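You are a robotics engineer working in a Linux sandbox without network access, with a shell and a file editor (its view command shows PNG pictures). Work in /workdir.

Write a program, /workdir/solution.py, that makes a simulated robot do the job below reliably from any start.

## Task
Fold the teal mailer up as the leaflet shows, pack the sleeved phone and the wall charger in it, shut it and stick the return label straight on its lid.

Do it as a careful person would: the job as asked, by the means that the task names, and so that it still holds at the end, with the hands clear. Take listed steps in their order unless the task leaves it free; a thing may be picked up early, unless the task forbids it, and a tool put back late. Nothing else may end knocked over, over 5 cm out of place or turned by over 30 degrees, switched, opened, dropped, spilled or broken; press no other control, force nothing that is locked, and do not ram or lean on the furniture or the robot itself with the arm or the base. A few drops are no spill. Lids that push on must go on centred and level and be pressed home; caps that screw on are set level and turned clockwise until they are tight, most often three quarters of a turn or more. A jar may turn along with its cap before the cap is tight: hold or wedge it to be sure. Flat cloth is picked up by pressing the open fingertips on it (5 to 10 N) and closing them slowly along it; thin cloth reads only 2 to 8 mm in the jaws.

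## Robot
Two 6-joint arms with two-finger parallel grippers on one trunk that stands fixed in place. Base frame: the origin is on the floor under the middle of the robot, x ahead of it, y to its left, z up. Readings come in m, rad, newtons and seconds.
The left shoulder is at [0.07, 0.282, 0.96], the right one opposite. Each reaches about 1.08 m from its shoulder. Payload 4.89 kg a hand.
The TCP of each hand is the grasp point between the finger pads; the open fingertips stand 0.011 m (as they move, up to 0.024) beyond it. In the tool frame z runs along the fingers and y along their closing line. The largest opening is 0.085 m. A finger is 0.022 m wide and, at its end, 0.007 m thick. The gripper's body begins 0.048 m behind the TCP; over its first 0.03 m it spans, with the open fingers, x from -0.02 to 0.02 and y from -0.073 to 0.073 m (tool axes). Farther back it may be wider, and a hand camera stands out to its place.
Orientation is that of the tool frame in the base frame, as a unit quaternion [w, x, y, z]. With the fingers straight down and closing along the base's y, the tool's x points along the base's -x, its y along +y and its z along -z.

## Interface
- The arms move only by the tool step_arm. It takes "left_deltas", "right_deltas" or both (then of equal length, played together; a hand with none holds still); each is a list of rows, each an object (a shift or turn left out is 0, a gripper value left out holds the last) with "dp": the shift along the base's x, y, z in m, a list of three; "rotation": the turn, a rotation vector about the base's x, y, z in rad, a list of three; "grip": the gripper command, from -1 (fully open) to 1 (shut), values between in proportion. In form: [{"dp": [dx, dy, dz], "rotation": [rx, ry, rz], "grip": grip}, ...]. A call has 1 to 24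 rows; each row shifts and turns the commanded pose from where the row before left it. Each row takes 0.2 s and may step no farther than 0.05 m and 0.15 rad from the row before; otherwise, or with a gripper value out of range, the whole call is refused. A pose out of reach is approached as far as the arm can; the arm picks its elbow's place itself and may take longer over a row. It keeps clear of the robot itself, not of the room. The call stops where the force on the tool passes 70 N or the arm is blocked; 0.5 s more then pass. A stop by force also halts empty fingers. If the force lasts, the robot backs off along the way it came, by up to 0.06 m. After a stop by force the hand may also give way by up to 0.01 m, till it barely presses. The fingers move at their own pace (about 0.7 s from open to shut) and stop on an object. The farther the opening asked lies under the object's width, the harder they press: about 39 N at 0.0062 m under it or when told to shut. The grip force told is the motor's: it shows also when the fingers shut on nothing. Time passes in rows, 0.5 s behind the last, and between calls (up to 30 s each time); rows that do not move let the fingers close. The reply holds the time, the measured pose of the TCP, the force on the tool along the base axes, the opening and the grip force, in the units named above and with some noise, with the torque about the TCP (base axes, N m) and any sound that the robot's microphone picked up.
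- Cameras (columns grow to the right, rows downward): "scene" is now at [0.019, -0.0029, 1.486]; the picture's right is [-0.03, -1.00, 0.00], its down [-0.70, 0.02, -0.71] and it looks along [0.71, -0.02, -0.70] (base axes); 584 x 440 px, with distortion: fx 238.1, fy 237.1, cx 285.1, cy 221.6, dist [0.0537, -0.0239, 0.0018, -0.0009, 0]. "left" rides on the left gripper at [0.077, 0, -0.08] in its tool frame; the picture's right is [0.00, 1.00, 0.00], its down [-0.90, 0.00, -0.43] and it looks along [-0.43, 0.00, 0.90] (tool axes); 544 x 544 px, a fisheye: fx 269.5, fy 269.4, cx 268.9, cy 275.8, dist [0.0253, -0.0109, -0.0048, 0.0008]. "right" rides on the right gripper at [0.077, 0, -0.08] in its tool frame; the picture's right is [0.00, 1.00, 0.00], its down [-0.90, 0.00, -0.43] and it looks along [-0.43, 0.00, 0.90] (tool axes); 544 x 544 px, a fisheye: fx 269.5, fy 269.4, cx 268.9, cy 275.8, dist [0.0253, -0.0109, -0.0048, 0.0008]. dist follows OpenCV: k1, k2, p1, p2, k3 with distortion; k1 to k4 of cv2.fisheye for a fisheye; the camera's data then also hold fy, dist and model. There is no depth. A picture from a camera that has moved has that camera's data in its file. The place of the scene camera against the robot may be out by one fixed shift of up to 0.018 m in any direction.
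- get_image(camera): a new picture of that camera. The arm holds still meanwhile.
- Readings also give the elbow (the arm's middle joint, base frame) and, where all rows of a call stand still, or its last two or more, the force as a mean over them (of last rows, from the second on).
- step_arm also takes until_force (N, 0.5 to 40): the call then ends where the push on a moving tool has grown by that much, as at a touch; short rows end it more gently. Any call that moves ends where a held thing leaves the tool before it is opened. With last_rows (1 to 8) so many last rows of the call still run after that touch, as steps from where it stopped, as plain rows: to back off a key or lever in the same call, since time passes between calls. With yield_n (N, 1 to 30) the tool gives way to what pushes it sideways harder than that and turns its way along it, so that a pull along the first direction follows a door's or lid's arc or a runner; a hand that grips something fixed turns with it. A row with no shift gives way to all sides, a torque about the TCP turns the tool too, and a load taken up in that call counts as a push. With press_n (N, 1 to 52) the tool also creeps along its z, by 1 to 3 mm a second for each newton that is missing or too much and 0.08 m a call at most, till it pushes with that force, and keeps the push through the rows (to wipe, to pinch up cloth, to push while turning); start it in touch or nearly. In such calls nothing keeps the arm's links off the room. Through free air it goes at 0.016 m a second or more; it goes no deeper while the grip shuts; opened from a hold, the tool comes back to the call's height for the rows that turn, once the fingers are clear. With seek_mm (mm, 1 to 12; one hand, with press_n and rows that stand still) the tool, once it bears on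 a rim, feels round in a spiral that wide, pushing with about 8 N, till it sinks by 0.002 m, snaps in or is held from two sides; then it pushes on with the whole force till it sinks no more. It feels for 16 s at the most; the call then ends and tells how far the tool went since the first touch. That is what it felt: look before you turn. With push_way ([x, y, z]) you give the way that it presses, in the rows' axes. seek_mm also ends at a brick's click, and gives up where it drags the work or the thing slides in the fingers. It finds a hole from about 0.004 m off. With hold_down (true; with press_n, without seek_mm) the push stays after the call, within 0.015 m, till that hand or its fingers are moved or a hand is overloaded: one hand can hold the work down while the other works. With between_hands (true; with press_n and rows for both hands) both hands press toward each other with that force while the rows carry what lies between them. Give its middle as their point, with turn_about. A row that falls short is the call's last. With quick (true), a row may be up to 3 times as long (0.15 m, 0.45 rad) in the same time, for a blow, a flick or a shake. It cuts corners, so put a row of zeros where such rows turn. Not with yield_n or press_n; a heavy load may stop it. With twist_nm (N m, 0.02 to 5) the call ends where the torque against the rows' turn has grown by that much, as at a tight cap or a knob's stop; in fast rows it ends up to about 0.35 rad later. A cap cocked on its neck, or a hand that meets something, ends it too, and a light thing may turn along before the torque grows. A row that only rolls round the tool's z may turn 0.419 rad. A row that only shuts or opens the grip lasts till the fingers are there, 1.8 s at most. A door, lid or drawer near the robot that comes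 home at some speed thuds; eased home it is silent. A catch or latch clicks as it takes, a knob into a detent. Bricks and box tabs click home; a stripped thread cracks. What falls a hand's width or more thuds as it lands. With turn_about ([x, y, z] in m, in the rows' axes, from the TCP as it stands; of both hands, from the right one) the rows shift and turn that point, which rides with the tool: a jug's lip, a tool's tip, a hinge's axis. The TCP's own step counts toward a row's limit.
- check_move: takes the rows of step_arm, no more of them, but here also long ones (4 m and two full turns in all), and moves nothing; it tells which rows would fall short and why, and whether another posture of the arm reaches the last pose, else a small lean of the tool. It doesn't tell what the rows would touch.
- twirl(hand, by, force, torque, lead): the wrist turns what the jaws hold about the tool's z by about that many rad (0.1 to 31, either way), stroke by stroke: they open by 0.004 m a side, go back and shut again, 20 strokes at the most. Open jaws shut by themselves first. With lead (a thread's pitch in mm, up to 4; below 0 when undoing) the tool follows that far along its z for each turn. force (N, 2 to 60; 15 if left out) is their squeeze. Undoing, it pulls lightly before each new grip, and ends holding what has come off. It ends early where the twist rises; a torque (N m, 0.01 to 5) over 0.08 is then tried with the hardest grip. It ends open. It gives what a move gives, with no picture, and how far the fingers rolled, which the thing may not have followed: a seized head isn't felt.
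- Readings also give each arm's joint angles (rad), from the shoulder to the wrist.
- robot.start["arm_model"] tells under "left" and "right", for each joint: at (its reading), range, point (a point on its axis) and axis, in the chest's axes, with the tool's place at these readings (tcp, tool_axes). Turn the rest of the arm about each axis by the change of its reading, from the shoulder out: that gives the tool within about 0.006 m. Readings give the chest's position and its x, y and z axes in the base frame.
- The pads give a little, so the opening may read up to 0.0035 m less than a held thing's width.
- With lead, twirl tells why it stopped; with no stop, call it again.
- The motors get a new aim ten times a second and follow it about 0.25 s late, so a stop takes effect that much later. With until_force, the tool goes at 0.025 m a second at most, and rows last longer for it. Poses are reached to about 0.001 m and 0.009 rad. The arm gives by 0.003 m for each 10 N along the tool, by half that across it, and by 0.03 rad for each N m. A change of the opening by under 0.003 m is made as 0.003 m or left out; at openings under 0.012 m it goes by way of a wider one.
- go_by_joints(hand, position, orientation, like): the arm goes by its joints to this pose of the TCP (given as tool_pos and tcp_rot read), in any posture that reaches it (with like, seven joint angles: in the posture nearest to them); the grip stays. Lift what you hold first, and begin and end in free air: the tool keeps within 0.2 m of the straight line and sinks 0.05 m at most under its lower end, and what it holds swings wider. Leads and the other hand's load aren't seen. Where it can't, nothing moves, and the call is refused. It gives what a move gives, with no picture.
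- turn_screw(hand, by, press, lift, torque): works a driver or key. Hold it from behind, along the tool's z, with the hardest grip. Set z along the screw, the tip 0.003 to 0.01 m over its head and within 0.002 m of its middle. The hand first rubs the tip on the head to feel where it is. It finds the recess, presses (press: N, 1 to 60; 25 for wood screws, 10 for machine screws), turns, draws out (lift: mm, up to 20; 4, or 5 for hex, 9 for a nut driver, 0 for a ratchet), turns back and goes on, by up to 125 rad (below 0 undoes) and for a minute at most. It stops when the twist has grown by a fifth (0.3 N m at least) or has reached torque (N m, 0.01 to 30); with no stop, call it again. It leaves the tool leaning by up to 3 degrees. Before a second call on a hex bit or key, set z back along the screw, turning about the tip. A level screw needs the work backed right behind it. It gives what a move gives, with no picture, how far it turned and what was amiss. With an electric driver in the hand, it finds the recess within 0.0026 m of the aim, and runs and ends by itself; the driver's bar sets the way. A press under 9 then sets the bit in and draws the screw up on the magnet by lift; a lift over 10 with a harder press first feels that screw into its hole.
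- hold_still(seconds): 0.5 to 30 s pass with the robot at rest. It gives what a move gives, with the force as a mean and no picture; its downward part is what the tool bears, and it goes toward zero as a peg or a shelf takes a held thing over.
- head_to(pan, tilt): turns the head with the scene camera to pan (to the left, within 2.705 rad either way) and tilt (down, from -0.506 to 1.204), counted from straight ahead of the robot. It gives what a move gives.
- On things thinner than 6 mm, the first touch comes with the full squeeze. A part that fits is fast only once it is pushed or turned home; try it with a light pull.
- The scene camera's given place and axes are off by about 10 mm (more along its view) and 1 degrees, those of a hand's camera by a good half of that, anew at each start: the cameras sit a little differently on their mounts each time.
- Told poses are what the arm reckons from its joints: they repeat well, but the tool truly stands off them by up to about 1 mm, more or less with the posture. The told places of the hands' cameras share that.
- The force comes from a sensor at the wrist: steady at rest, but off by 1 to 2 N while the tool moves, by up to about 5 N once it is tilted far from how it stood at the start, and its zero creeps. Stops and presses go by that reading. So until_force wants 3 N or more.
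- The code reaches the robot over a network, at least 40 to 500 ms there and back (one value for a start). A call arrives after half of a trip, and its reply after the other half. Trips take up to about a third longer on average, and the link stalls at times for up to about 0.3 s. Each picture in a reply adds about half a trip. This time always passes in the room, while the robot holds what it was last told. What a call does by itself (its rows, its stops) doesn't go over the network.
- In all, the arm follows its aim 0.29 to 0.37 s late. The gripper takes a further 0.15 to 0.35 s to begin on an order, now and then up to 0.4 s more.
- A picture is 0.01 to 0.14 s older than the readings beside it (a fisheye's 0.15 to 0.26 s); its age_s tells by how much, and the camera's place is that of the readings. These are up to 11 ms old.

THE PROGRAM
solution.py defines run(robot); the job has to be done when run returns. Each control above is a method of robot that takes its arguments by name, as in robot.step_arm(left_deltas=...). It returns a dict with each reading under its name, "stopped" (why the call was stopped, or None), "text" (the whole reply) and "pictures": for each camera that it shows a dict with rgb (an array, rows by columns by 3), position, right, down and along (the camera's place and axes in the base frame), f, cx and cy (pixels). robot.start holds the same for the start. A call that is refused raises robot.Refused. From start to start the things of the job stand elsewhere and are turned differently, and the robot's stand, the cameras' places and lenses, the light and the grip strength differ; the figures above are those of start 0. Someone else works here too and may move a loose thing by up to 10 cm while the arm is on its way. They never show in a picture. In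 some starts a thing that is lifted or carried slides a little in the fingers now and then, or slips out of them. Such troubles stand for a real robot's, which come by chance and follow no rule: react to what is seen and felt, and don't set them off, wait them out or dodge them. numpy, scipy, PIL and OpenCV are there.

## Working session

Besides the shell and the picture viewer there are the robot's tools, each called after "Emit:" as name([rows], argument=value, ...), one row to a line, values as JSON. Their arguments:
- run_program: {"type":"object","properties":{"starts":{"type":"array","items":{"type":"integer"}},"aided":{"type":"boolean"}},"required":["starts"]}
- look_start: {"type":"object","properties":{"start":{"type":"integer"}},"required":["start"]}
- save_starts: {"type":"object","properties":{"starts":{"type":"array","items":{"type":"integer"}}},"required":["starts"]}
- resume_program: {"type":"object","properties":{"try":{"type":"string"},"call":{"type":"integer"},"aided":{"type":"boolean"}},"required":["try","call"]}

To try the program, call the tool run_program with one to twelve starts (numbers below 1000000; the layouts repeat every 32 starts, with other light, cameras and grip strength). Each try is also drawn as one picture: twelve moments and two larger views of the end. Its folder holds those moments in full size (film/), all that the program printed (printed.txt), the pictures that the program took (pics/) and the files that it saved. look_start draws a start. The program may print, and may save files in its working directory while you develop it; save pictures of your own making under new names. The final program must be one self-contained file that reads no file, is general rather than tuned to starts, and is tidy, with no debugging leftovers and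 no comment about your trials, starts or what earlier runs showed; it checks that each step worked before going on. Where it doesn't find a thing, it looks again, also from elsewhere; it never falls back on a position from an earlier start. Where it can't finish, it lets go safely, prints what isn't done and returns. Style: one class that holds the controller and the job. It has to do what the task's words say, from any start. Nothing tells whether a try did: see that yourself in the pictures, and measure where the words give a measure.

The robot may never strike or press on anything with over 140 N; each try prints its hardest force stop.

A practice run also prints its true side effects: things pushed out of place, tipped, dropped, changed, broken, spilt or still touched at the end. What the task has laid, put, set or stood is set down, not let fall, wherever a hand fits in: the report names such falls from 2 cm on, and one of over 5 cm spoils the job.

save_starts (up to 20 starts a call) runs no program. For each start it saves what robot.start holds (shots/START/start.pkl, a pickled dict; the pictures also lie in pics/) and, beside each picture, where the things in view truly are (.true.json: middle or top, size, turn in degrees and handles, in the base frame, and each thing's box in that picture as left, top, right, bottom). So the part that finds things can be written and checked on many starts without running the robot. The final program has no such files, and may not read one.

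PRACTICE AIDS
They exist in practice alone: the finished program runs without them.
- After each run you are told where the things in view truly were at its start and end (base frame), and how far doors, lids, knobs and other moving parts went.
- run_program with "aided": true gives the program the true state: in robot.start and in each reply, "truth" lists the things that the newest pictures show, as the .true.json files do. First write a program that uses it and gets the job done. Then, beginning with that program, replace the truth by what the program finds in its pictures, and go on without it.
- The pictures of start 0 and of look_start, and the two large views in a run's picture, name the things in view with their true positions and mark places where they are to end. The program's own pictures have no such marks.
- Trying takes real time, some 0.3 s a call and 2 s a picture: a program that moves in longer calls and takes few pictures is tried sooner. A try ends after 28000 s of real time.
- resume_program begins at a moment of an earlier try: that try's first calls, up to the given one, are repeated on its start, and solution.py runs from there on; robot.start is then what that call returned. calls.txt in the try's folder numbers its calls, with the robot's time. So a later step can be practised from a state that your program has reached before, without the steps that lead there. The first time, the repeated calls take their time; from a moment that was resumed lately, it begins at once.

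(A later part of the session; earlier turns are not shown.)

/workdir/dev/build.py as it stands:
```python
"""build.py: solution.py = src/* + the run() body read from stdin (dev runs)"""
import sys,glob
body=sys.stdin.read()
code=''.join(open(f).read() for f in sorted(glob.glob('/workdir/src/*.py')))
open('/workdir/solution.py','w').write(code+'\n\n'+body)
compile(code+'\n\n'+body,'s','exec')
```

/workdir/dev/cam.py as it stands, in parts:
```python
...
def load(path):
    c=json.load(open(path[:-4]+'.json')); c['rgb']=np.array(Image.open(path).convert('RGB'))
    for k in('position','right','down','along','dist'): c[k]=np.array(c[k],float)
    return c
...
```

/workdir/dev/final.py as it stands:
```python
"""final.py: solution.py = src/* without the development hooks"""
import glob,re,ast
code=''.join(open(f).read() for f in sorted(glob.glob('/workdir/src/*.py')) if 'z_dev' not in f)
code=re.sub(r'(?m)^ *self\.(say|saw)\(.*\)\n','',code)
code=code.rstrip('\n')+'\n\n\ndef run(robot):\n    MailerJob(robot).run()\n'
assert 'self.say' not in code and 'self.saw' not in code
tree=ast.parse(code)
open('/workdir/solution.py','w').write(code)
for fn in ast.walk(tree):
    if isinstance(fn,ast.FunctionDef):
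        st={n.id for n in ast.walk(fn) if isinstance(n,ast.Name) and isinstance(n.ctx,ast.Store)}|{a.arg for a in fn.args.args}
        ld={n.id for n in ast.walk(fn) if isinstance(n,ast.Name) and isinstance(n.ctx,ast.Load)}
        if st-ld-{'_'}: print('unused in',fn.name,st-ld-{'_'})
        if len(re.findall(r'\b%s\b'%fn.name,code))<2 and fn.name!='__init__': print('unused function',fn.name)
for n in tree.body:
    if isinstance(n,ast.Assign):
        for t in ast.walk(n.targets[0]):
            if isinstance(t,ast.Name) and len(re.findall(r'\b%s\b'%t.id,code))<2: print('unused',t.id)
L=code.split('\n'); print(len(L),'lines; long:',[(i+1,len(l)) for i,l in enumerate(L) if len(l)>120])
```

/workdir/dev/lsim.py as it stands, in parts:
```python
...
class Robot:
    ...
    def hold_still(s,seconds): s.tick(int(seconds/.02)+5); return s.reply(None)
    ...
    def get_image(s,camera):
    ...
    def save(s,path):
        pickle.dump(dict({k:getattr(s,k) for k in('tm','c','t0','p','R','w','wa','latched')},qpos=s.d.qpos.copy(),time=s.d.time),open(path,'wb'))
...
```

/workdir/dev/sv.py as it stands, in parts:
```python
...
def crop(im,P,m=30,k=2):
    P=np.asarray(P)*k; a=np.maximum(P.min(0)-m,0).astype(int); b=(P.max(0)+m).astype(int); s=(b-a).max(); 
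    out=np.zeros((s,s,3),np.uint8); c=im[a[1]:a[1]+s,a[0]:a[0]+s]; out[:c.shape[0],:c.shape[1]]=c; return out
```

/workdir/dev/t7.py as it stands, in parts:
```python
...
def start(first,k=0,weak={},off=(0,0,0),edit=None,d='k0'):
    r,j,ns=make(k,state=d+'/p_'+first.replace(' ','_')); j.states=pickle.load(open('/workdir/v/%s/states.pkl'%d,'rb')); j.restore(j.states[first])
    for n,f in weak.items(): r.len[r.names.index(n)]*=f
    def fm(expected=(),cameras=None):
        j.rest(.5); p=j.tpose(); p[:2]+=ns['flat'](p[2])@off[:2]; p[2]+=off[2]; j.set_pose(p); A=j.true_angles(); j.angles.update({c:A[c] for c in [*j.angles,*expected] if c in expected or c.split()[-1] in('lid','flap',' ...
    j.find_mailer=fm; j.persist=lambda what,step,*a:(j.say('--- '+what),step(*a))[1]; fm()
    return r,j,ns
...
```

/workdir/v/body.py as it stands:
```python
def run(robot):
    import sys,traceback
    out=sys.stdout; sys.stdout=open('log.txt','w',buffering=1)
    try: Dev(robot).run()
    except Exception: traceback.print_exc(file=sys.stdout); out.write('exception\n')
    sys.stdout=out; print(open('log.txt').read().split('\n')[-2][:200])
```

View /workdir/runs/048_start81/film.png

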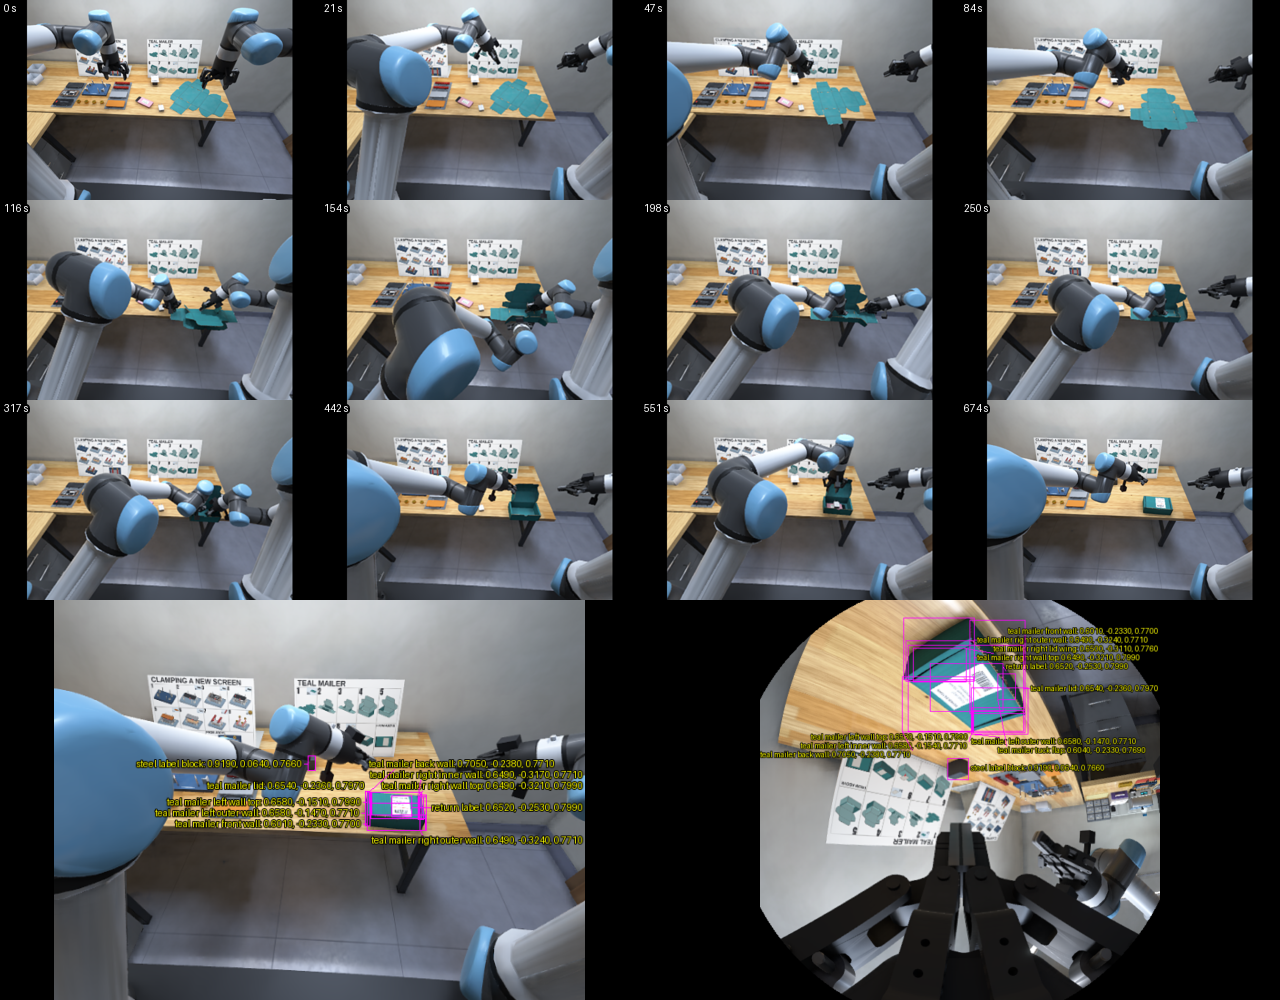

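```bash
cd /workdir; sed -n '1,3p;150,215p' runs/048_start81/calls.txt | cut -c1-200
```

```text
1 1.4 s hold_still
2 1.6 s get_image
3 5.0 s step_arm
150 324.6 s step_arm
151 328.9 s step_arm
152 330.1 s step_arm
153 332.7 s step_arm
154 334.1 s hold_still
155 334.2 s get_image
156 337.4 s step_arm
157 343.0 s step_arm
158 345.7 s step_arm
159 348.7 s step_arm
160 351.5 s step_arm
161 352.9 s hold_still
162 353.1 s get_image
163 353.3 s get_image
164 355.9 s step_arm
165 357.3 s hold_still
166 357.4 s get_image
167 357.7 s get_image
168 362.0 s step_arm
169 364.8 s step_arm
170 371.2 s step_arm
171 374.2 s step_arm
172 377.2 s step_arm
173 381.4 s step_arm
174 382.9 s hold_still
175 383.0 s get_image
176 383.2 s get_image
177 386.5 s step_arm
178 388.0 s hold_still
179 388.1 s get_image
180 388.3 s get_image
181 391.7 s step_arm
182 394.9 s step_arm
183 397.8 s step_arm
184 400.8 s step_arm
185 402.5 s step_arm
186 404.4 s step_arm
187 407.4 s step_arm
188 409.4 s step_arm
189 412.8 s step_arm
190 414.2 s hold_still
191 414.4 s get_image
192 414.6 s get_image
193 417.9 s step_arm
194 422.0 s step_arm
195 423.8 s step_arm
196 425.6 s step_arm
197 429.0 s step_arm
198 430.9 s step_arm
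199 433.7 s step_arm
200 436.3 s step_arm
201 437.7 s hold_still
202 437.9 s get_image
203 441.6 s step_arm
204 443.0 s hold_still
205 443.1 s get_image
206 443.4 s get_image
207 447.5 s step_arm
208 449.5 s step_arm
209 453.9 s step_arm
210 455.4 s hold_still
211 455.5 s get_image
212 455.7 s get_image
213 458.1 s step_arm
214 459.5 s hold_still
215 459.6 s get_image
```

```bash
cd /workdir; cat > dev/ends.py <<'E'
"""ends.py RUN: the last two moments of each try of a run -> v/a.png"""
import sys,glob
from PIL import Image,ImageDraw
F=sorted(glob.glob('/workdir/runs/%s_*/film.png'%sys.argv[1]),key=lambda f:int(f.split('start')[1].split('/')[0]))
W,H=250,190
S=Image.new('RGB',(W*6,H*((len(F)+2)//3)))
for k,f in enumerate(F):
    im=Image.open(f).convert('RGB')
    for j,x in enumerate((640,960)):
        S.paste(im.crop((x+110,450,x+260,564)).resize((W,H),Image.LANCZOS),((k%3*2+j)*W,k//3*H))
    ImageDraw.Draw(S).text((k%3*2*W+3,k//3*H+3),f.split('/')[-2],fill=(255,0,0))
S.save('/workdir/v/a.png')
E
python3 dev/ends.py 048; python3 dev/build.py < v/body.py
```

```text
(no output)
```

View /workdir/v/a.png

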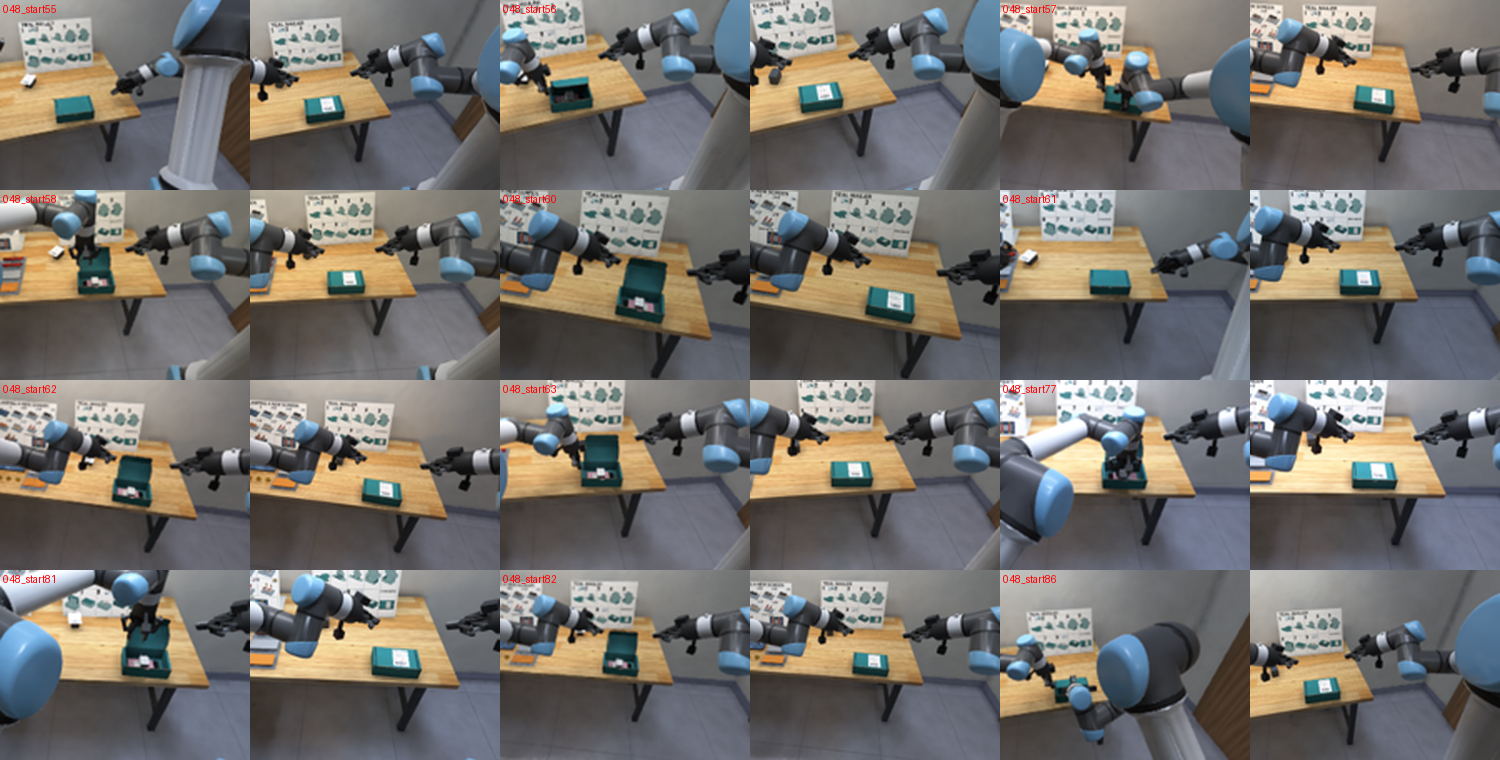

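Emit:
run_program(starts=[56,81], aided=true)

```text
start 56: the program ran to its end; ended at 632 s after 304 calls; force stops 0; side effects: none; picture: runs/049_start56/film.png
truly, at the start (base frame, m): teal mailer middle [0.784, -0.261, 0.741], turned -127.0 degrees; sleeved phone middle [0.731, 0.051, 0.748], turned -61.0 degrees; teal mailer inside top [0.788, -0.263, 0.743], turned -127.0 degrees; wall charger middle [0.98, 0.088, 0.751], turned 26.0 degrees; return label middle [0.891, -0.011, 0.793], turned -115.0 degrees; orange silicone pad middle [0.707, 0.273, 0.753], turned -90.0 degrees; teal mailer right front ear middle [0.656, -0.299, 0.741], turned to -0.0 degrees (shut 90.0, open 0.0); pressure plate middle [0.795, 0.273, 0.755], turned -90.0 degrees; teal mailer right inner wall middle [0.676, -0.406, 0.741], turned to 0.0 degrees (shut 90.0, open 0.0); teal mailer right wall top middle [0.695, -0.381, 0.741], turned to 0.0 degrees (shut 90.0, open 0.0); grey press parts mat middle [0.811, 0.273, 0.745], turned -90.0 degrees; teal mailer right outer wall middle [0.714, -0.355, 0.741], turned to -0.0 degrees (shut 90.0, open 0.0); brass thumb nut middle [0.717, 0.374, 0.748], turned -90.0 degrees; red clamp bar middle [0.875, 0.273, 0.755], turned -90.0 degrees; teal mailer front wall middle [0.719, -0.212, 0.741], turned to 0.0 degrees (shut 90.0, open 0.0); brass thumb nut middle [0.717, 0.428, 0.748], turned -90.0 degrees
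truly, at the end (base frame, m): return label middle [0.7, -0.21, 0.799], turned -98.0 degrees; teal mailer right wall top middle [0.692, -0.277, 0.799], turned to 93.2 degrees (shut 90.0, open 0.0); teal mailer left wall top middle [0.715, -0.108, 0.8], turned to 89.7 degrees (shut 90.0, open 0.0); teal mailer right lid wing middle [0.695, -0.267, 0.776], turned to 96.1 degrees (shut 90.0, open 0.0); teal mailer left lid wing middle [0.714, -0.12, 0.776], turned to 98.2 degrees (shut 90.0, open 0.0); teal mailer right outer wall middle [0.692, -0.28, 0.771], turned to 89.5 degrees (shut 90.0, open 0.0); teal mailer right inner wall middle [0.693, -0.273, 0.771], turned to 86.1 degrees (shut 90.0, open 0.0); teal mailer left outer wall middle [0.715, -0.105, 0.771], turned to 89.5 degrees (shut 90.0, open 0.0); teal mailer left inner wall middle [0.714, -0.112, 0.771], turned to 89.5 degrees (shut 90.0, open 0.0); teal mailer lid middle [0.704, -0.193, 0.797], turned to 91.5 degrees (shut 90.0, open 0.0); teal mailer front wall middle [0.651, -0.186, 0.77], turned to 89.3 degrees (shut 90.0, open 0.0); teal mailer tuck flap middle [0.654, -0.186, 0.769], turned to 88.1 degrees (shut 90.0, open 0.0); teal mailer back wall middle [0.755, -0.2, 0.771], turned to 91.1 degrees (shut 90.0, open 0.0); steel label block middle [0.906, -0.019, 0.766], turned -115.0 degrees; orange silicone pad middle [0.707, 0.273, 0.753], turned -90.0 degrees; pressure plate middle [0.795, 0.273, 0.755], turned -90.0 degrees
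truly, parts that move: teal mailer right front ear turns from 90 (shut) to 0 (open) degrees: -0 at the start, -74.4 to 161 on the way, 89.5 at the end; teal mailer right inner wall turns from 90 (shut) to 0 (open) degrees: 0 at the start, 0 to 109.8 on the way, 86.1 at the end; teal mailer right wall top turns from 90 (shut) to 0 (open) degrees: 0 at the start, 0 to 95 on the way, 93.2 at the end; teal mailer right outer wall turns from 90 (shut) to 0 (open) degrees: -0 at the start, -0 to 92.3 on the way, 89.5 at the end; teal mailer front wall turns from 90 (shut) to 0 (open) degrees: 0 at the start, -0.7 to 159.9 on the way, 89.3 at the end; teal mailer right back ear turns from 90 (shut) to 0 (open) degrees: 0 at the start, -42.5 to 155.3 on the way, 89.5 at the end; teal mailer right lid wing turns from 90 (shut) to 0 (open) degrees: 0 at the start, 0 to 172 on the way, 96.1 at the end; teal mailer back wall turns from 90 (shut) to 0 (open) degrees: -0 at the start, -0.3 to 154.4 on the way, 91.1 at the end
The mailer is folded, packed, shut and labelled.

start 81: the program ran to its end; ended at 622 s after 305 calls; force stops 0; side effects: none; picture: runs/049_start81/film.png
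truly, at the start (base frame, m): teal mailer middle [0.789, -0.213, 0.741], turned 145.0 degrees; sleeved phone middle [0.687, 0.127, 0.748], turned 61.0 degrees; teal mailer inside top [0.787, -0.216, 0.743], turned 145.0 degrees; wall charger middle [0.64, 0.006, 0.751], turned 12.0 degrees; return label middle [0.902, 0.062, 0.793], turned -84.0 degrees; orange silicone pad middle [0.657, 0.323, 0.753], turned -90.0 degrees; pressure plate middle [0.745, 0.323, 0.755], turned -90.0 degrees; brass thumb nut middle [0.667, 0.424, 0.748], turned -90.0 degrees; grey press parts mat middle [0.761, 0.323, 0.745], turned -90.0 degrees; teal mailer right lid wing middle [0.616, -0.289, 0.741], turned to 0.0 degrees (shut 90.0, open 0.0); teal mailer right back ear middle [0.655, -0.216, 0.741], turned to 0.0 degrees (shut 90.0, open 0.0); red clamp bar middle [0.825, 0.323, 0.755], turned -90.0 degrees; teal mailer right inner wall middle [0.641, -0.108, 0.741], turned to 0.0 degrees (shut 90.0, open 0.0); brass thumb nut middle [0.667, 0.478, 0.748], turned -90.0 degrees; teal mailer right wall top middle [0.667, -0.126, 0.741], turned to 0.0 degrees (shut 90.0, open 0.0); teal mailer right outer wall middle [0.693, -0.145, 0.741], turned to -0.0 degrees (shut 90.0, open 0.0)
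truly, at the end (base frame, m): return label middle [0.65, -0.254, 0.799], turned -94.0 degrees; teal mailer left wall top middle [0.658, -0.151, 0.799], turned to 92.2 degrees (shut 90.0, open 0.0); teal mailer right wall top middle [0.646, -0.321, 0.799], turned to 93.3 degrees (shut 90.0, open 0.0); teal mailer left front ear middle [0.628, -0.149, 0.769], turned to 89.4 degrees (shut 90.0, open 0.0); teal mailer left lid wing middle [0.658, -0.162, 0.776], turned to 98.4 degrees (shut 90.0, open 0.0); teal mailer right lid wing middle [0.648, -0.311, 0.776], turned to 95.0 degrees (shut 90.0, open 0.0); teal mailer left outer wall middle [0.658, -0.147, 0.771], turned to 89.5 degrees (shut 90.0, open 0.0); teal mailer left inner wall middle [0.657, -0.155, 0.771], turned to 87.1 degrees (shut 90.0, open 0.0); teal mailer right outer wall middle [0.646, -0.324, 0.771], turned to 89.5 degrees (shut 90.0, open 0.0); teal mailer lid middle [0.652, -0.236, 0.797], turned to 91.5 degrees (shut 90.0, open 0.0); teal mailer right inner wall middle [0.647, -0.317, 0.771], turned to 86.0 degrees (shut 90.0, open 0.0); teal mailer front wall middle [0.599, -0.232, 0.77], turned to 89.3 degrees (shut 90.0, open 0.0); teal mailer tuck flap middle [0.602, -0.233, 0.769], turned to 88.0 degrees (shut 90.0, open 0.0); teal mailer back wall middle [0.704, -0.239, 0.771], turned to 91.1 degrees (shut 90.0, open 0.0); steel label block middle [0.919, 0.064, 0.766], turned -84.0 degrees
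truly, parts that move: teal mailer right lid wing turns from 90 (shut) to 0 (open) degrees: 0 at the start, 0 to 172 on the way, 95 at the end; teal mailer right back ear turns from 90 (shut) to 0 (open) degrees: 0 at the start, -43.6 to 155 on the way, 89.5 at the end; teal mailer right inner wall turns from 90 (shut) to 0 (open) degrees: 0 at the start, 0 to 109.5 on the way, 86 at the end; teal mailer right wall top turns from 90 (shut) to 0 (open) degrees: 0 at the start, 0 to 95 on the way, 93.3 at the end; teal mailer right outer wall turns from 90 (shut) to 0 (open) degrees: -0 at the start, -0 to 92.4 on the way, 89.5 at the end; teal mailer left lid wing turns from 90 (shut) to 0 (open) degrees: 0 at the start, 0 to 172 on the way, 98.4 at the end; teal mailer lid turns from 90 (shut) to 0 (open) degrees: -0 at the start, -60.8 to 91.5 on the way, 91.5 at the end; teal mailer right front ear turns from 90 (shut) to 0 (open) degrees: -0 at the start, -75.9 to 160.9 on the way, 89.5 at the end
The mailer is folded, packed, shut and labelled.
```

```bash
cd /workdir; awk '/--- raise the right wall/,/--- lock the right wall/' runs/049_start56/log.txt | grep -E "saw|---|up:" | cut -c1-170; echo; awk '/--- fold the right wing/,/--- draw/' runs/049_start81/log.txt | cut -c1-190; echo; grep -h -A8 -E -- "--- stand the walls" runs/04[579]_*/log.txt | grep -o "front [0-9]*([0-9]*) back [0-9]*([0-9]*)" | tr '\n' ';'; echo; sed -n '100,135p' runs/048_start56/calls.txt | tr '\n' ';'
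```

```text
197.4 #91 --- raise the right wall: rFE=91 box(1 -0 y-0 t0) l(-18 6 6)F(-3 -5 25)w0 r(106 -47 266)F(0 1 -1)w0
206.9 #93 up: rI=6 rT=7 rO=84 rBE=88 lBE=86 box(1 -0 y-0 t0) l(-18 6 6)F(-2 -4 25)w0 r(100 -9 104)F(2 1 0)w0
      saw mailer q0.85 [r] err [-1.7  1.1] -0.1 right outer 51(50) right top 44(37) right inner 12(22) shot12
      saw mailer q0.84 [r] err [-1.6  1.2] -0.2 right outer 51(50) right top 44(37) right inner 12(22)
218.9 #98 --- stand the walls upright: rFE=91 rI=22 rT=37 rO=50 rBE=86 box(1 -1 y0 t0) l(-18 6 6)F(-2 -4 25)w0 r(107 -46 267)F(1 0 -1)w0
224.0 #99 back up: rW=4 B=90 Lid=2 box(1 -1 y0 t0) l(-18 6 6)F(-2 -3 24)w0 r(107 60 128)F(1 3 0)w0
228.2 #100 front up: F=92 B=85 Lid=1 box(1 0 y0 t0) l(-18 6 6)F(-2 -3 25)w0 r(32 -62 53)F(0 -0 -1)w0
      saw mailer q0.87 [r] err [-1.7  1.3] 0.2 back 85(85) front 89(88) shot13
234.1 #104 --- lock the right wall: F=88 box(2 -1 y-0 t0) l(-17 5 6)F(-2 -2 25)w0 r(107 -47 267)F(1 1 -1)w0

352.7 #162 --- fold the right wing: lW=99 Lid=-20 B=89 box(-1 -1 y-0 t0) l(-104 -2 304)F(-1 1 0)w0 r(106 -44 266)F(-0 2 3)w0
      saw mailer q0.76 [lr] err [1.7 1.2] 0.2 lid -20(-20) left wing 99(99) shot21
      saw mailer q0.76 [lr] err [1.9 1.2] 0.3 lid -20(-20) left wing 99(99)
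      saw mailer q0.73 [lr] err [0.4 1.6] -0.6 lid -19(-20) left wing 96(99)
      saw mailer q0.76 [lr] err [1.3 1.3] 0.0 lid -19(-20) left wing 98(99)
364.5 #168 behind: lFE=89 box(-1 -0 y-0 t0) l(-10 7 6)F(-5 -3 22)w0 r(111 99 83)F(2 1 4)w0
373.0 #170 wing over: rW=172 Lid=-45 B=86 box(-1 -0 y-0 t0) l(-10 8 6)F(-5 -3 22)w0 r(51 80 87)F(-1 -0 5)w0
      saw mailer q0.72 [lr] err [0.1 2.1] -0.3 lid -20(-22) left wing 97(99) right wing 92(95) shot22
      saw mailer q0.73 [lr] err [0.2 2.1] -0.3 lid -19(-22) left wing 97(99) right wing 92(95)
      saw mailer q0.42 [lr] err [-2.3  6.2] -2.3 lid -20(-22) left wing 92(99) right wing 95(95)
      saw mailer q0.42 [lr] err [-1.6 11.2] -1.6 lid -20(-22) left wing 96(99) right wing 91(95)
382.6 #175 --- fold the tuck flap: rW=95 Lid=-22 B=89 F=90 box(-0 -2 y0 t0) l(-105 -48 267)F(-2 1 1)w0 r(105 -5 303)F(-1 2 -0)w0
      saw mailer q0.77 [lr] err [1.2 0.6] 0.2 lid -22(-22) left wing 98(99) right wing 95(95) shot23
      saw mailer q0.76 [lr] err [1.4 0.5] 0.3 lid -22(-22) left wing 98(99) right wing 95(95)
      saw mailer q0.77 [lr] err [1.3 0.7] 0.6 lid -21(-22) left wing 98(99) right wing 92(95)
      saw mailer q0.78 [lr] err [1.5 0.5] 0.3 lid -21(-22) left wing 98(99) right wing 95(95)
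397.3 #182 forked: Lid=-23 Tuck=6 box(-1 0 y-1 t0) l(-19 4 7)F(-3 -3 24)w0 r(38 102 170)F(0 -1 0)w7
400.7 #183 flap over: Lid=-61 B=91 lBE=90 Tuck=111 box(-1 2 y-0 t0) l(-19 5 7)F(-2 -1 24)w0 r(38 129 120)F(-1 7 6)w3
      saw mailer q0.92 [r] err [-1.2  0.3] 0.2 lid -30(-29) flap 57(54) shot24
407.9 #187 --- draw the mailer onto the table: Lid=-29 B=89 lBE=89 Tuck=54 box(-0 1 y-0 t0) l(-18 4 7)F(-2 -1 23)w0 r(106 -45 265)F(-1 2 3)w0


100 213.0 s step_arm;101 217.8 s step_arm;102 222.8 s step_arm;103 225.2 s step_arm;104 228.2 s step_arm;105 229.7 s hold_still;106 229.9 s get_image;107 234.9 s step_arm;108 239.2 s step_arm;109 240.9 s step_arm;110 243.4 s step_arm;111 244.8 s hold_still;112 245.1 s get_image;113 249.8 s step_arm;114 254.1 s step_arm;115 255.9 s step_arm;116 258.3 s step_arm;117 259.9 s hold_still;118 260.0 s get_image;119 264.8 s step_arm;120 269.1 s step_arm;121 270.9 s step_arm;122 273.3 s step_arm;123 274.8 s hold_still;124 275.0 s get_image;125 279.8 s step_arm;126 284.1 s step_arm;127 285.9 s step_arm;128 288.4 s step_arm;129 289.8 s hold_still;130 290.1 s get_image;131 295.1 s step_arm;132 299.2 s step_arm;133 301.7 s step_arm;134 303.3 s step_arm;135 306.0 s step_arm;
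```

```bash
cd /workdir; cat > v/probe.py <<'E'
import pickle
def run(robot):
    out={'start':robot.start}
    print(robot.start['text'][:300] if 'hand)' in robot.start['text'] else '')
    out['rest']=robot.hold_still(seconds=0.5)
    for c in ('scene','left','right'): out[c]=robot.get_image(camera=c)
    pickle.dump(out,open('probe.pkl','wb'))
E
cp v/probe.py solution.py; sed -n '176,202p' runs/048_start81/calls.txt | tr '\n' ';'; echo; sed -n '176,190p' runs/049_start81/calls.txt | tr '\n' ';'
```

```text
176 383.2 s get_image;177 386.5 s step_arm;178 388.0 s hold_still;179 388.1 s get_image;180 388.3 s get_image;181 391.7 s step_arm;182 394.9 s step_arm;183 397.8 s step_arm;184 400.8 s step_arm;185 402.5 s step_arm;186 404.4 s step_arm;187 407.4 s step_arm;188 409.4 s step_arm;189 412.8 s step_arm;190 414.2 s hold_still;191 414.4 s get_image;192 414.6 s get_image;193 417.9 s step_arm;194 422.0 s step_arm;195 423.8 s step_arm;196 425.6 s step_arm;197 429.0 s step_arm;198 430.9 s step_arm;199 433.7 s step_arm;200 436.3 s step_arm;201 437.7 s hold_still;202 437.9 s get_image;
176 386.2 s step_arm;177 387.7 s hold_still;178 387.8 s get_image;179 388.0 s get_image;180 391.5 s step_arm;181 395.6 s step_arm;182 397.3 s step_arm;183 400.7 s step_arm;184 403.9 s step_arm;185 406.5 s step_arm;186 407.9 s hold_still;187 408.0 s get_image;188 411.7 s step_arm;189 413.1 s hold_still;190 413.2 s get_image;
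```

Emit:
resume_program(try="048_start81", call=184, aided=true)

```text
start 81: the program ran to its end; ended at 403 s after 4 calls; force stops 0; side effects: rp box is still touched; rp box lid is still touched; rp box flap is still touched; picture: runs/050_start81/film.png
truly, at the start (base frame, m): teal mailer middle [0.789, -0.213, 0.741], turned 145.0 degrees; sleeved phone middle [0.687, 0.127, 0.748], turned 61.0 degrees; teal mailer inside top [0.787, -0.216, 0.743], turned 145.0 degrees; wall charger middle [0.64, 0.006, 0.751], turned 12.0 degrees; return label middle [0.902, 0.062, 0.793], turned -84.0 degrees; orange silicone pad middle [0.657, 0.323, 0.753], turned -90.0 degrees; pressure plate middle [0.745, 0.323, 0.755], turned -90.0 degrees; brass thumb nut middle [0.667, 0.424, 0.748], turned -90.0 degrees; grey press parts mat middle [0.761, 0.323, 0.745], turned -90.0 degrees; teal mailer right lid wing middle [0.616, -0.289, 0.741], turned to 0.0 degrees (shut 90.0, open 0.0); teal mailer right back ear middle [0.655, -0.216, 0.741], turned to 0.0 degrees (shut 90.0, open 0.0); red clamp bar middle [0.825, 0.323, 0.755], turned -90.0 degrees; teal mailer right inner wall middle [0.641, -0.108, 0.741], turned to 0.0 degrees (shut 90.0, open 0.0); brass thumb nut middle [0.667, 0.478, 0.748], turned -90.0 degrees; teal mailer right wall top middle [0.667, -0.126, 0.741], turned to 0.0 degrees (shut 90.0, open 0.0); teal mailer right outer wall middle [0.693, -0.145, 0.741], turned to -0.0 degrees (shut 90.0, open 0.0)
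truly, at the end (base frame, m): teal mailer middle [0.599, -0.27, 0.742], turned -91.0 degrees; teal mailer inside top [0.603, -0.27, 0.743], turned -91.0 degrees; wall charger middle [0.64, 0.006, 0.751], turned 12.0 degrees; return label middle [0.902, 0.062, 0.793], turned -84.0 degrees; teal mailer tuck flap middle [0.706, -0.272, 0.895], turned to 80.7 degrees (shut 90.0, open 0.0); teal mailer left inner wall middle [0.601, -0.189, 0.771], turned to 86.2 degrees (shut 90.0, open 0.0); teal mailer front wall middle [0.547, -0.269, 0.771], turned to 89.5 degrees (shut 90.0, open 0.0); teal mailer back wall middle [0.653, -0.271, 0.771], turned to 87.6 degrees (shut 90.0, open 0.0); teal mailer left outer wall middle [0.601, -0.182, 0.771], turned to 89.5 degrees (shut 90.0, open 0.0); teal mailer right lid wing middle [0.672, -0.347, 0.852], turned to 95.8 degrees (shut 90.0, open 0.0); teal mailer left front ear middle [0.571, -0.185, 0.77], turned to 89.4 degrees (shut 90.0, open 0.0); teal mailer left wall top middle [0.601, -0.185, 0.8], turned to 93.1 degrees (shut 90.0, open 0.0); teal mailer lid middle [0.689, -0.272, 0.838], turned to -38.8 degrees (shut 90.0, open 0.0); teal mailer right inner wall middle [0.598, -0.352, 0.771], turned to 85.7 degrees (shut 90.0, open 0.0); teal mailer right outer wall middle [0.598, -0.359, 0.771], turned to 89.5 degrees (shut 90.0, open 0.0); teal mailer right wall top middle [0.598, -0.356, 0.8], turned to 93.6 degrees (shut 90.0, open 0.0)
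truly, parts that move: teal mailer right lid wing turns from 90 (shut) to 0 (open) degrees: 0 at the start, 0 to 172 on the way, 95.8 at the end; teal mailer right back ear turns from 90 (shut) to 0 (open) degrees: 0 at the start, -43.5 to 154.1 on the way, 89.4 at the end; teal mailer right inner wall turns from 90 (shut) to 0 (open) degrees: 0 at the start, 0 to 109.6 on the way, 85.7 at the end; teal mailer right wall top turns from 90 (shut) to 0 (open) degrees: 0 at the start, 0 to 95 on the way, 93.6 at the end; teal mailer right outer wall turns from 90 (shut) to 0 (open) degrees: -0 at the start, -0 to 91.9 on the way, 89.5 at the end; teal mailer left lid wing turns from 90 (shut) to 0 (open) degrees: 0 at the start, 0 to 172 on the way, 98.5 at the end; teal mailer lid turns from 90 (shut) to 0 (open) degrees: -0 at the start, -45.3 to 4.6 on the way, -38.8 at the end; teal mailer right front ear turns from 90 (shut) to 0 (open) degrees: -0 at the start, -76.9 to 160.4 on the way, 89.4 at the end
clock: 400.8
left_tool_pos: [0.5965, -0.2453, 0.7702]
left_tcp_rot: [0.175, 0.381, 0.904, -0.086]
left_contact_force: [-0.4, 1.2, 3.8]
left_moment: [-0.07, 0.09, -0.05]
left_opening: 0.0
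left_finger_force: 26.4
left_joint angles: [0.719, 0.972, 0.0, 1.271, 2.632, 1.518, -0.07]
left_elbow: [0.3189, 0
```

```bash
cd /workdir/dev; python3 - <<'E'
import pickle,numpy as np
from PIL import Image
np.set_printoptions(precision=3,suppress=True)
d=pickle.load(open('/workdir/runs/050_start81/probe.pkl','rb'))
s=d['start']; print(s['text'][:1500]); 
Image.fromarray(np.hstack([np.pad(d['scene']['pictures']['scene']['rgb'],((0,104),(0,0),(0,0)))]+[d[c]['pictures'][c]['rgb'] for c in ('left','right')])).save('/workdir/v/a.png')
E
```

```text
clock: 400.8
left_tool_pos: [0.5965, -0.2453, 0.7702]
left_tcp_rot: [0.175, 0.381, 0.904, -0.086]
left_contact_force: [-0.4, 1.2, 3.8]
left_moment: [-0.07, 0.09, -0.05]
left_opening: 0.0
left_finger_force: 26.4
left_joint angles: [0.719, 0.972, 0.0, 1.271, 2.632, 1.518, -0.07]
left_elbow: [0.3189, 0.1829, 1.1999]
right_tool_pos: [0.7045, -0.3106, 0.8947]
right_tcp_rot: [0.239, -0.659, 0.67, -0.246]
right_contact_force: [0.4, 2.4, 2.3]
right_moment: [-0.09, 0.25, -0.15]
right_opening: 0.0032
right_finger_force: 10.8
right_joint angles: [-0.044, 0.461, 0.0, 2.091, 3.25, 1.557, -1.593]
right_elbow: [0.2489, -0.4209, 1.3411]
right joints allow a turn about the tool's z of: [4.538, -1.396]
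chest position: [-0.0001, 0.0, 0.9602]
chest axes: [[1.0, 0.0, 0.0002], [0.0, 1.0, -0.0001], [-0.0002, 0.0001, 1.0]]
head pan, tilt: [0.047, 0.815]
stopped in row 9 (right hand): the held thing left the tool; the commanded pose is now the measured one
```

View /workdir/v/a.png

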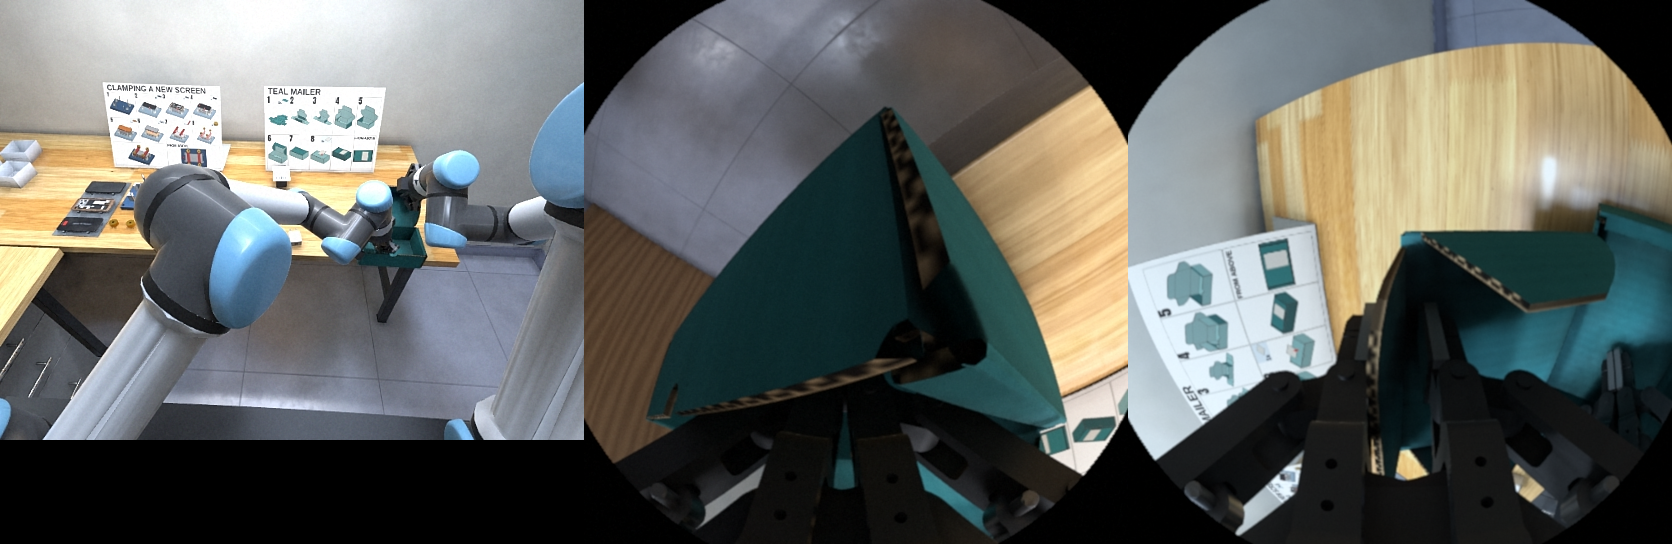

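```bash
cd /workdir; cp v/final_v9.py solution.py; wc solution.py; ls; ls src v | head -100; cat src/c_motion.py
```

```text
 1514 10164 79916 solution.py
dev
pics
runs
shots
solution.py
src
start0
v
src:
a_head.py
b_card.py
b_vision.py
c_motion.py
c_views.py
d_align.py
e_fold.py
f_pack.py
g_label.py
z_dev.py

v:
a.png
a0.png
a15.png
a7.png
b.png
b2.py
body.py
e_fold_v1.py
final_v9.py
k0
l.txt
mosaic.npy
mosaic.png
mounts.pkl
o0.txt
o1.txt
o11.txt
o15.txt
o16.txt
o2.txt
p_draw_the_mailer_onto_the_table.pkl
p_find_the_blank.pkl
p_find_the_phone,_the_label_and_the_charger.pkl
p_fold_the_back_wall_up.pkl
p_fold_the_front_wall_up.pkl
p_fold_the_left_ears_in.pkl
p_fold_the_left_wing.pkl
p_fold_the_right_ears_in.pkl
p_fold_the_right_wing.pkl
p_fold_the_tuck_flap.pkl
p_lay_the_label_on_the_lid.pkl
p_lock_the_left_wall.pkl
p_lock_the_right_wall.pkl
p_lower_the_lid.pkl
p_pack_the_charger.pkl
p_pack_the_phone.pkl
p_raise_the_left_wall.pkl
p_raise_the_right_wall.pkl
p_shut_the_lid.pkl
p_stand_the_walls_upright.pkl
probe.py
s1.pkl
s1_0.pkl
s1_11.pkl
s1_15.pkl
s1_16.pkl
s1_7.pkl
s2_0.pkl
s2_11.pkl
s2_15.pkl
s2_16.pkl
s2_7.pkl
s3.pkl
s3_0.pkl
src_v2
src_v3
src_v4
src_v5
src_v6
src_v7
src_v8
src_v9
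states.pkl
tm_045_start35.pkl
tm_045_start37.pkl
tm_045_start40.pkl
tm_045_start41.pkl
tm_045_start44.pkl
tm_045_start48.pkl
tm_045_start51.pkl
tm_045_start79.pkl


class MailerJob:
    """The controller and the job."""

    def __init__(self, robot):
        self.robot = robot
        self.now = robot.start
        self.aim = {hand: self.measured(hand) for hand in HANDS}
        self.mounts = {camera: np.zeros(6) for camera in (*HANDS, 'scene')}
        self.origin, self.axes, self.angles = np.zeros(3), np.eye(3), {}
        self.table_front = self.table_right = None
        self.things = {}            # those that lie on the table
        self.picked = {}            # for those picked up so far: whether they were let go in the tray
        self.holder = None          # the hand that holds the mailer down
        self.carrying = None        # what the left hand carries, and where it took it
        self.clicks = 0

    # ------------------------------------------------------------------ readings

    def measured(self, hand):
        w, x, y, z = self.now[hand + '_tcp_rot']
        rot = Rotation.from_quat([x, y, z, w]).as_matrix()
        gap = float(np.clip(self.gap(hand), 0.0, 85.0))
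        return Way(1000.0 * np.asarray(self.now[hand + '_tool_pos']) + overhang(gap) * rot[:, 2], rot, gap)

    def gap(self, hand):
        return 1000.0 * self.now[hand + '_opening']

    def force(self, hand):
        return np.asarray(self.now[hand + '_contact_force'], float)

    # ------------------------------------------------------------------ the mailer's frame

    def pose(self):
        return np.array([*self.origin[:2], np.degrees(np.arctan2(self.axes[1, 0], self.axes[0, 0]))])

    def set_pose(self, pose):
        self.origin, self.axes = np.array([*pose[:2], TABLE]), turn(Z, pose[2])

    def lid_angle(self):
        """How far the lid stands above level."""
        return 180.0 - self.angles['back'] - self.angles.get('lid', 0.0)

    def world(self, point):
        return self.origin + self.axes @ np.asarray(point, float)

    def local(self, point):
        return (np.asarray(point, float) - self.origin) @ self.axes

    def at(self, point, rot=None, gap=None, speed=None):
        """A waypoint given in the mailer's frame."""
        return Way(self.world(point), None if rot is None else self.axes @ rot, gap, speed)

    # ------------------------------------------------------------------ motion

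    def sample(self, hand, path, speed):
        """The aim after each row along a path of waypoints."""
        last, out = self.aim[hand], []
        for way in path:
            goal = Way(*(old if new is None else new for old, new in zip(last[:3], way[:3])))
            ends = [w.tip - overhang(w.gap) * w.rot[:, 2] for w in (last, goal)]
            swing = Rotation.from_matrix(goal.rot @ last.rot.T).as_rotvec()
            a, b = posture(hand, ends[0], last.rot)[0], posture(hand, ends[1], goal.rot)[0]
            by_joints = np.abs(b - a).max() > 40.0
            rows = int(np.ceil(np.linalg.norm(goal.tip - last.tip) / (0.2 * (way.speed or speed)) - 1e-6))
            rows = max(rows, int(np.ceil(np.linalg.norm(swing) / 0.145)), int(goal.gap != last.gap))
            while rows:
                part = [last]
                for t in np.arange(1, rows + 1) / rows:
                    rot = orientation(a + t * (b - a)) if by_joints else \
                        Rotation.from_rotvec(t * swing).as_matrix() @ last.rot
                    gap = goal.gap if min(goal.gap, last.gap) < 15.0 else last.gap + t * (goal.gap - last.gap)
                    part.append(Way(last.tip + t * (goal.tip - last.tip), rot, gap))
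                steps = [self.row(p, q) for p, q in zip(part, part[1:])]
                if all(np.linalg.norm(s['dp']) < 0.0495 and np.linalg.norm(s['rotation']) < 0.149 for s in steps):
                    out += part[1:]
                    break
                rows += 1
            out += [goal] * int(round(way.wait / 0.2))
            last = goal
        return out

    @staticmethod
    def row(old, new):
        shift = new.tip - overhang(new.gap) * new.rot[:, 2] - old.tip + overhang(old.gap) * old.rot[:, 2]
        row = dict(dp=(shift / 1000.0).tolist(),
                   rotation=Rotation.from_matrix(new.rot @ old.rot.T).as_rotvec().tolist())
        if new.gap != old.gap:
            row['grip'] = float(np.clip(1.0 - new.gap / 42.5, -1.0, 1.0))
        return row

    def note(self, reply):
        self.now = reply
        self.clicks += 'click' in reply['text']

    def move(self, paths, speed=240.0, touch=None):
        """Takes the hands along their paths together; tells whether a touch of `touch` newtons ended it."""
        aims = {hand: self.sample(hand, paths.get(hand, ()), speed) for hand in HANDS}
        count, done = max(map(len, aims.values())), 0
        aims = {hand: (rows + (rows[-1:] or [self.aim[hand]]) * count)[:count] for hand, rows in aims.items()}
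        for _ in range(count + 10):
            if done == count:
                break
            # After a stop or a shortfall, some more rows lead each hand back to its aim.
            leads = {hand: self.sample(hand, [rows[done]], 270.0)[:-1] for hand, rows in aims.items()
                     if paths.get(hand) or self.aim[hand] is not rows[done]}
            extra = max(map(len, leads.values()))
            played = self.play({hand: ([self.aim[hand]] * (extra - len(lead)) + lead + aims[hand][done:])[:24]
                                for hand, lead in leads.items()}, touch)
            stopped = self.now['stopped']
            if stopped and touch and 'as was asked' in stopped:
                return True
            # Card that gives way under the fingers is told as a lost load: that is no reason to end.
            if stopped and (self.carrying or 'left the tool' not in stopped):
                raise RuntimeError(stopped)
            done += max(played - extra - bool(stopped), 'out of reach' in self.now['text'])
        for hand in paths:
            if np.linalg.norm(self.force(hand)) < 3.0 and np.linalg.norm(self.lag(hand)) > 3.5:
                self.say('resync %s %s' % (hand, self.lag(hand)))
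                self.take_measured(hand)
        return False

    def play(self, aims, touch):
        """One call with a row for each aim; gives the row at which it ended."""
        call = {hand + '_deltas': [self.row(p, q) for p, q in zip([self.aim[hand]] + rows, rows)]
                for hand, rows in aims.items()}
        self.note(self.robot.step_arm(**call, **({'until_force': touch} if touch else {})))
        astray = [hand for hand in HANDS if self.now['stopped'] or hand + ' hand out of reach' in self.now['text']]
        row = re.search(r'row (\d+)', self.now['text']) if astray else None
        played = min(int(row[1]) if row else 24, *map(len, aims.values()))
        self.aim.update({hand: rows[played - 1] for hand, rows in aims.items()})
        for hand in astray:
            self.take_measured(hand)
        return played

    def lag(self, hand):
        """How far the TCP stands short of its aim."""
        tip, rot, gap = self.aim[hand][:3]
        return tip - overhang(gap) * rot[:, 2] - 1000.0 * np.asarray(self.now[hand + '_tool_pos'])

    def take_measured(self, hand):
        """After a stop the robot aims at where it stands; the opening asked is sent anew."""
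        tip, rot, gap = self.measured(hand)[:3]
        keep = self.aim[hand].gap
        keep = keep if abs(keep - gap) < 8.0 else gap
        self.aim[hand] = Way(tip + (overhang(keep) - overhang(gap)) * rot[:, 2], rot, keep)

    def go(self, hand, path, speed=240.0, touch=None):
        return self.move({hand: path}, speed, touch)

    def grip(self, hand, gap):
        """Opens or shuts the fingers with the hand at rest, and waits for them."""
        tip, rot, old = self.aim[hand][:3]
        self.note(self.robot.step_arm(**{hand + '_deltas': [dict(grip=float(np.clip(1.0 - gap / 42.5, -1.0, 1.0)))]}))
        self.aim[hand] = Way(tip + (overhang(gap) - overhang(old)) * rot[:, 2], rot, gap)
        if self.now['stopped']:
            for each in HANDS:
                self.take_measured(each)
        return self.gap(hand)

    def rest(self, seconds):
        self.note(self.robot.hold_still(seconds=seconds))

    def retreat(self):
        """Both hands let go of what they touch, and back off along their fingers and upward."""
        with suppress(RuntimeError):
            if self.still_held():
                self.put_back()
        self.holder = self.carrying = None
        for hand in HANDS:
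            self.take_measured(hand)
            if self.now[hand + '_finger_force'] > 8 and self.gap(hand) > 3:
                self.grip(hand, min(85.0, self.gap(hand) + 10))
            tip, rot = self.aim[hand][:2]
            if tip[2] < TABLE + 200:
                back = tip - 50 * rot[:, 2] + 15 * Z
                with suppress(RuntimeError):
                    self.go(hand, [Way(back, speed=80), Way([*back[:2], TABLE + 240], speed=150)])
```

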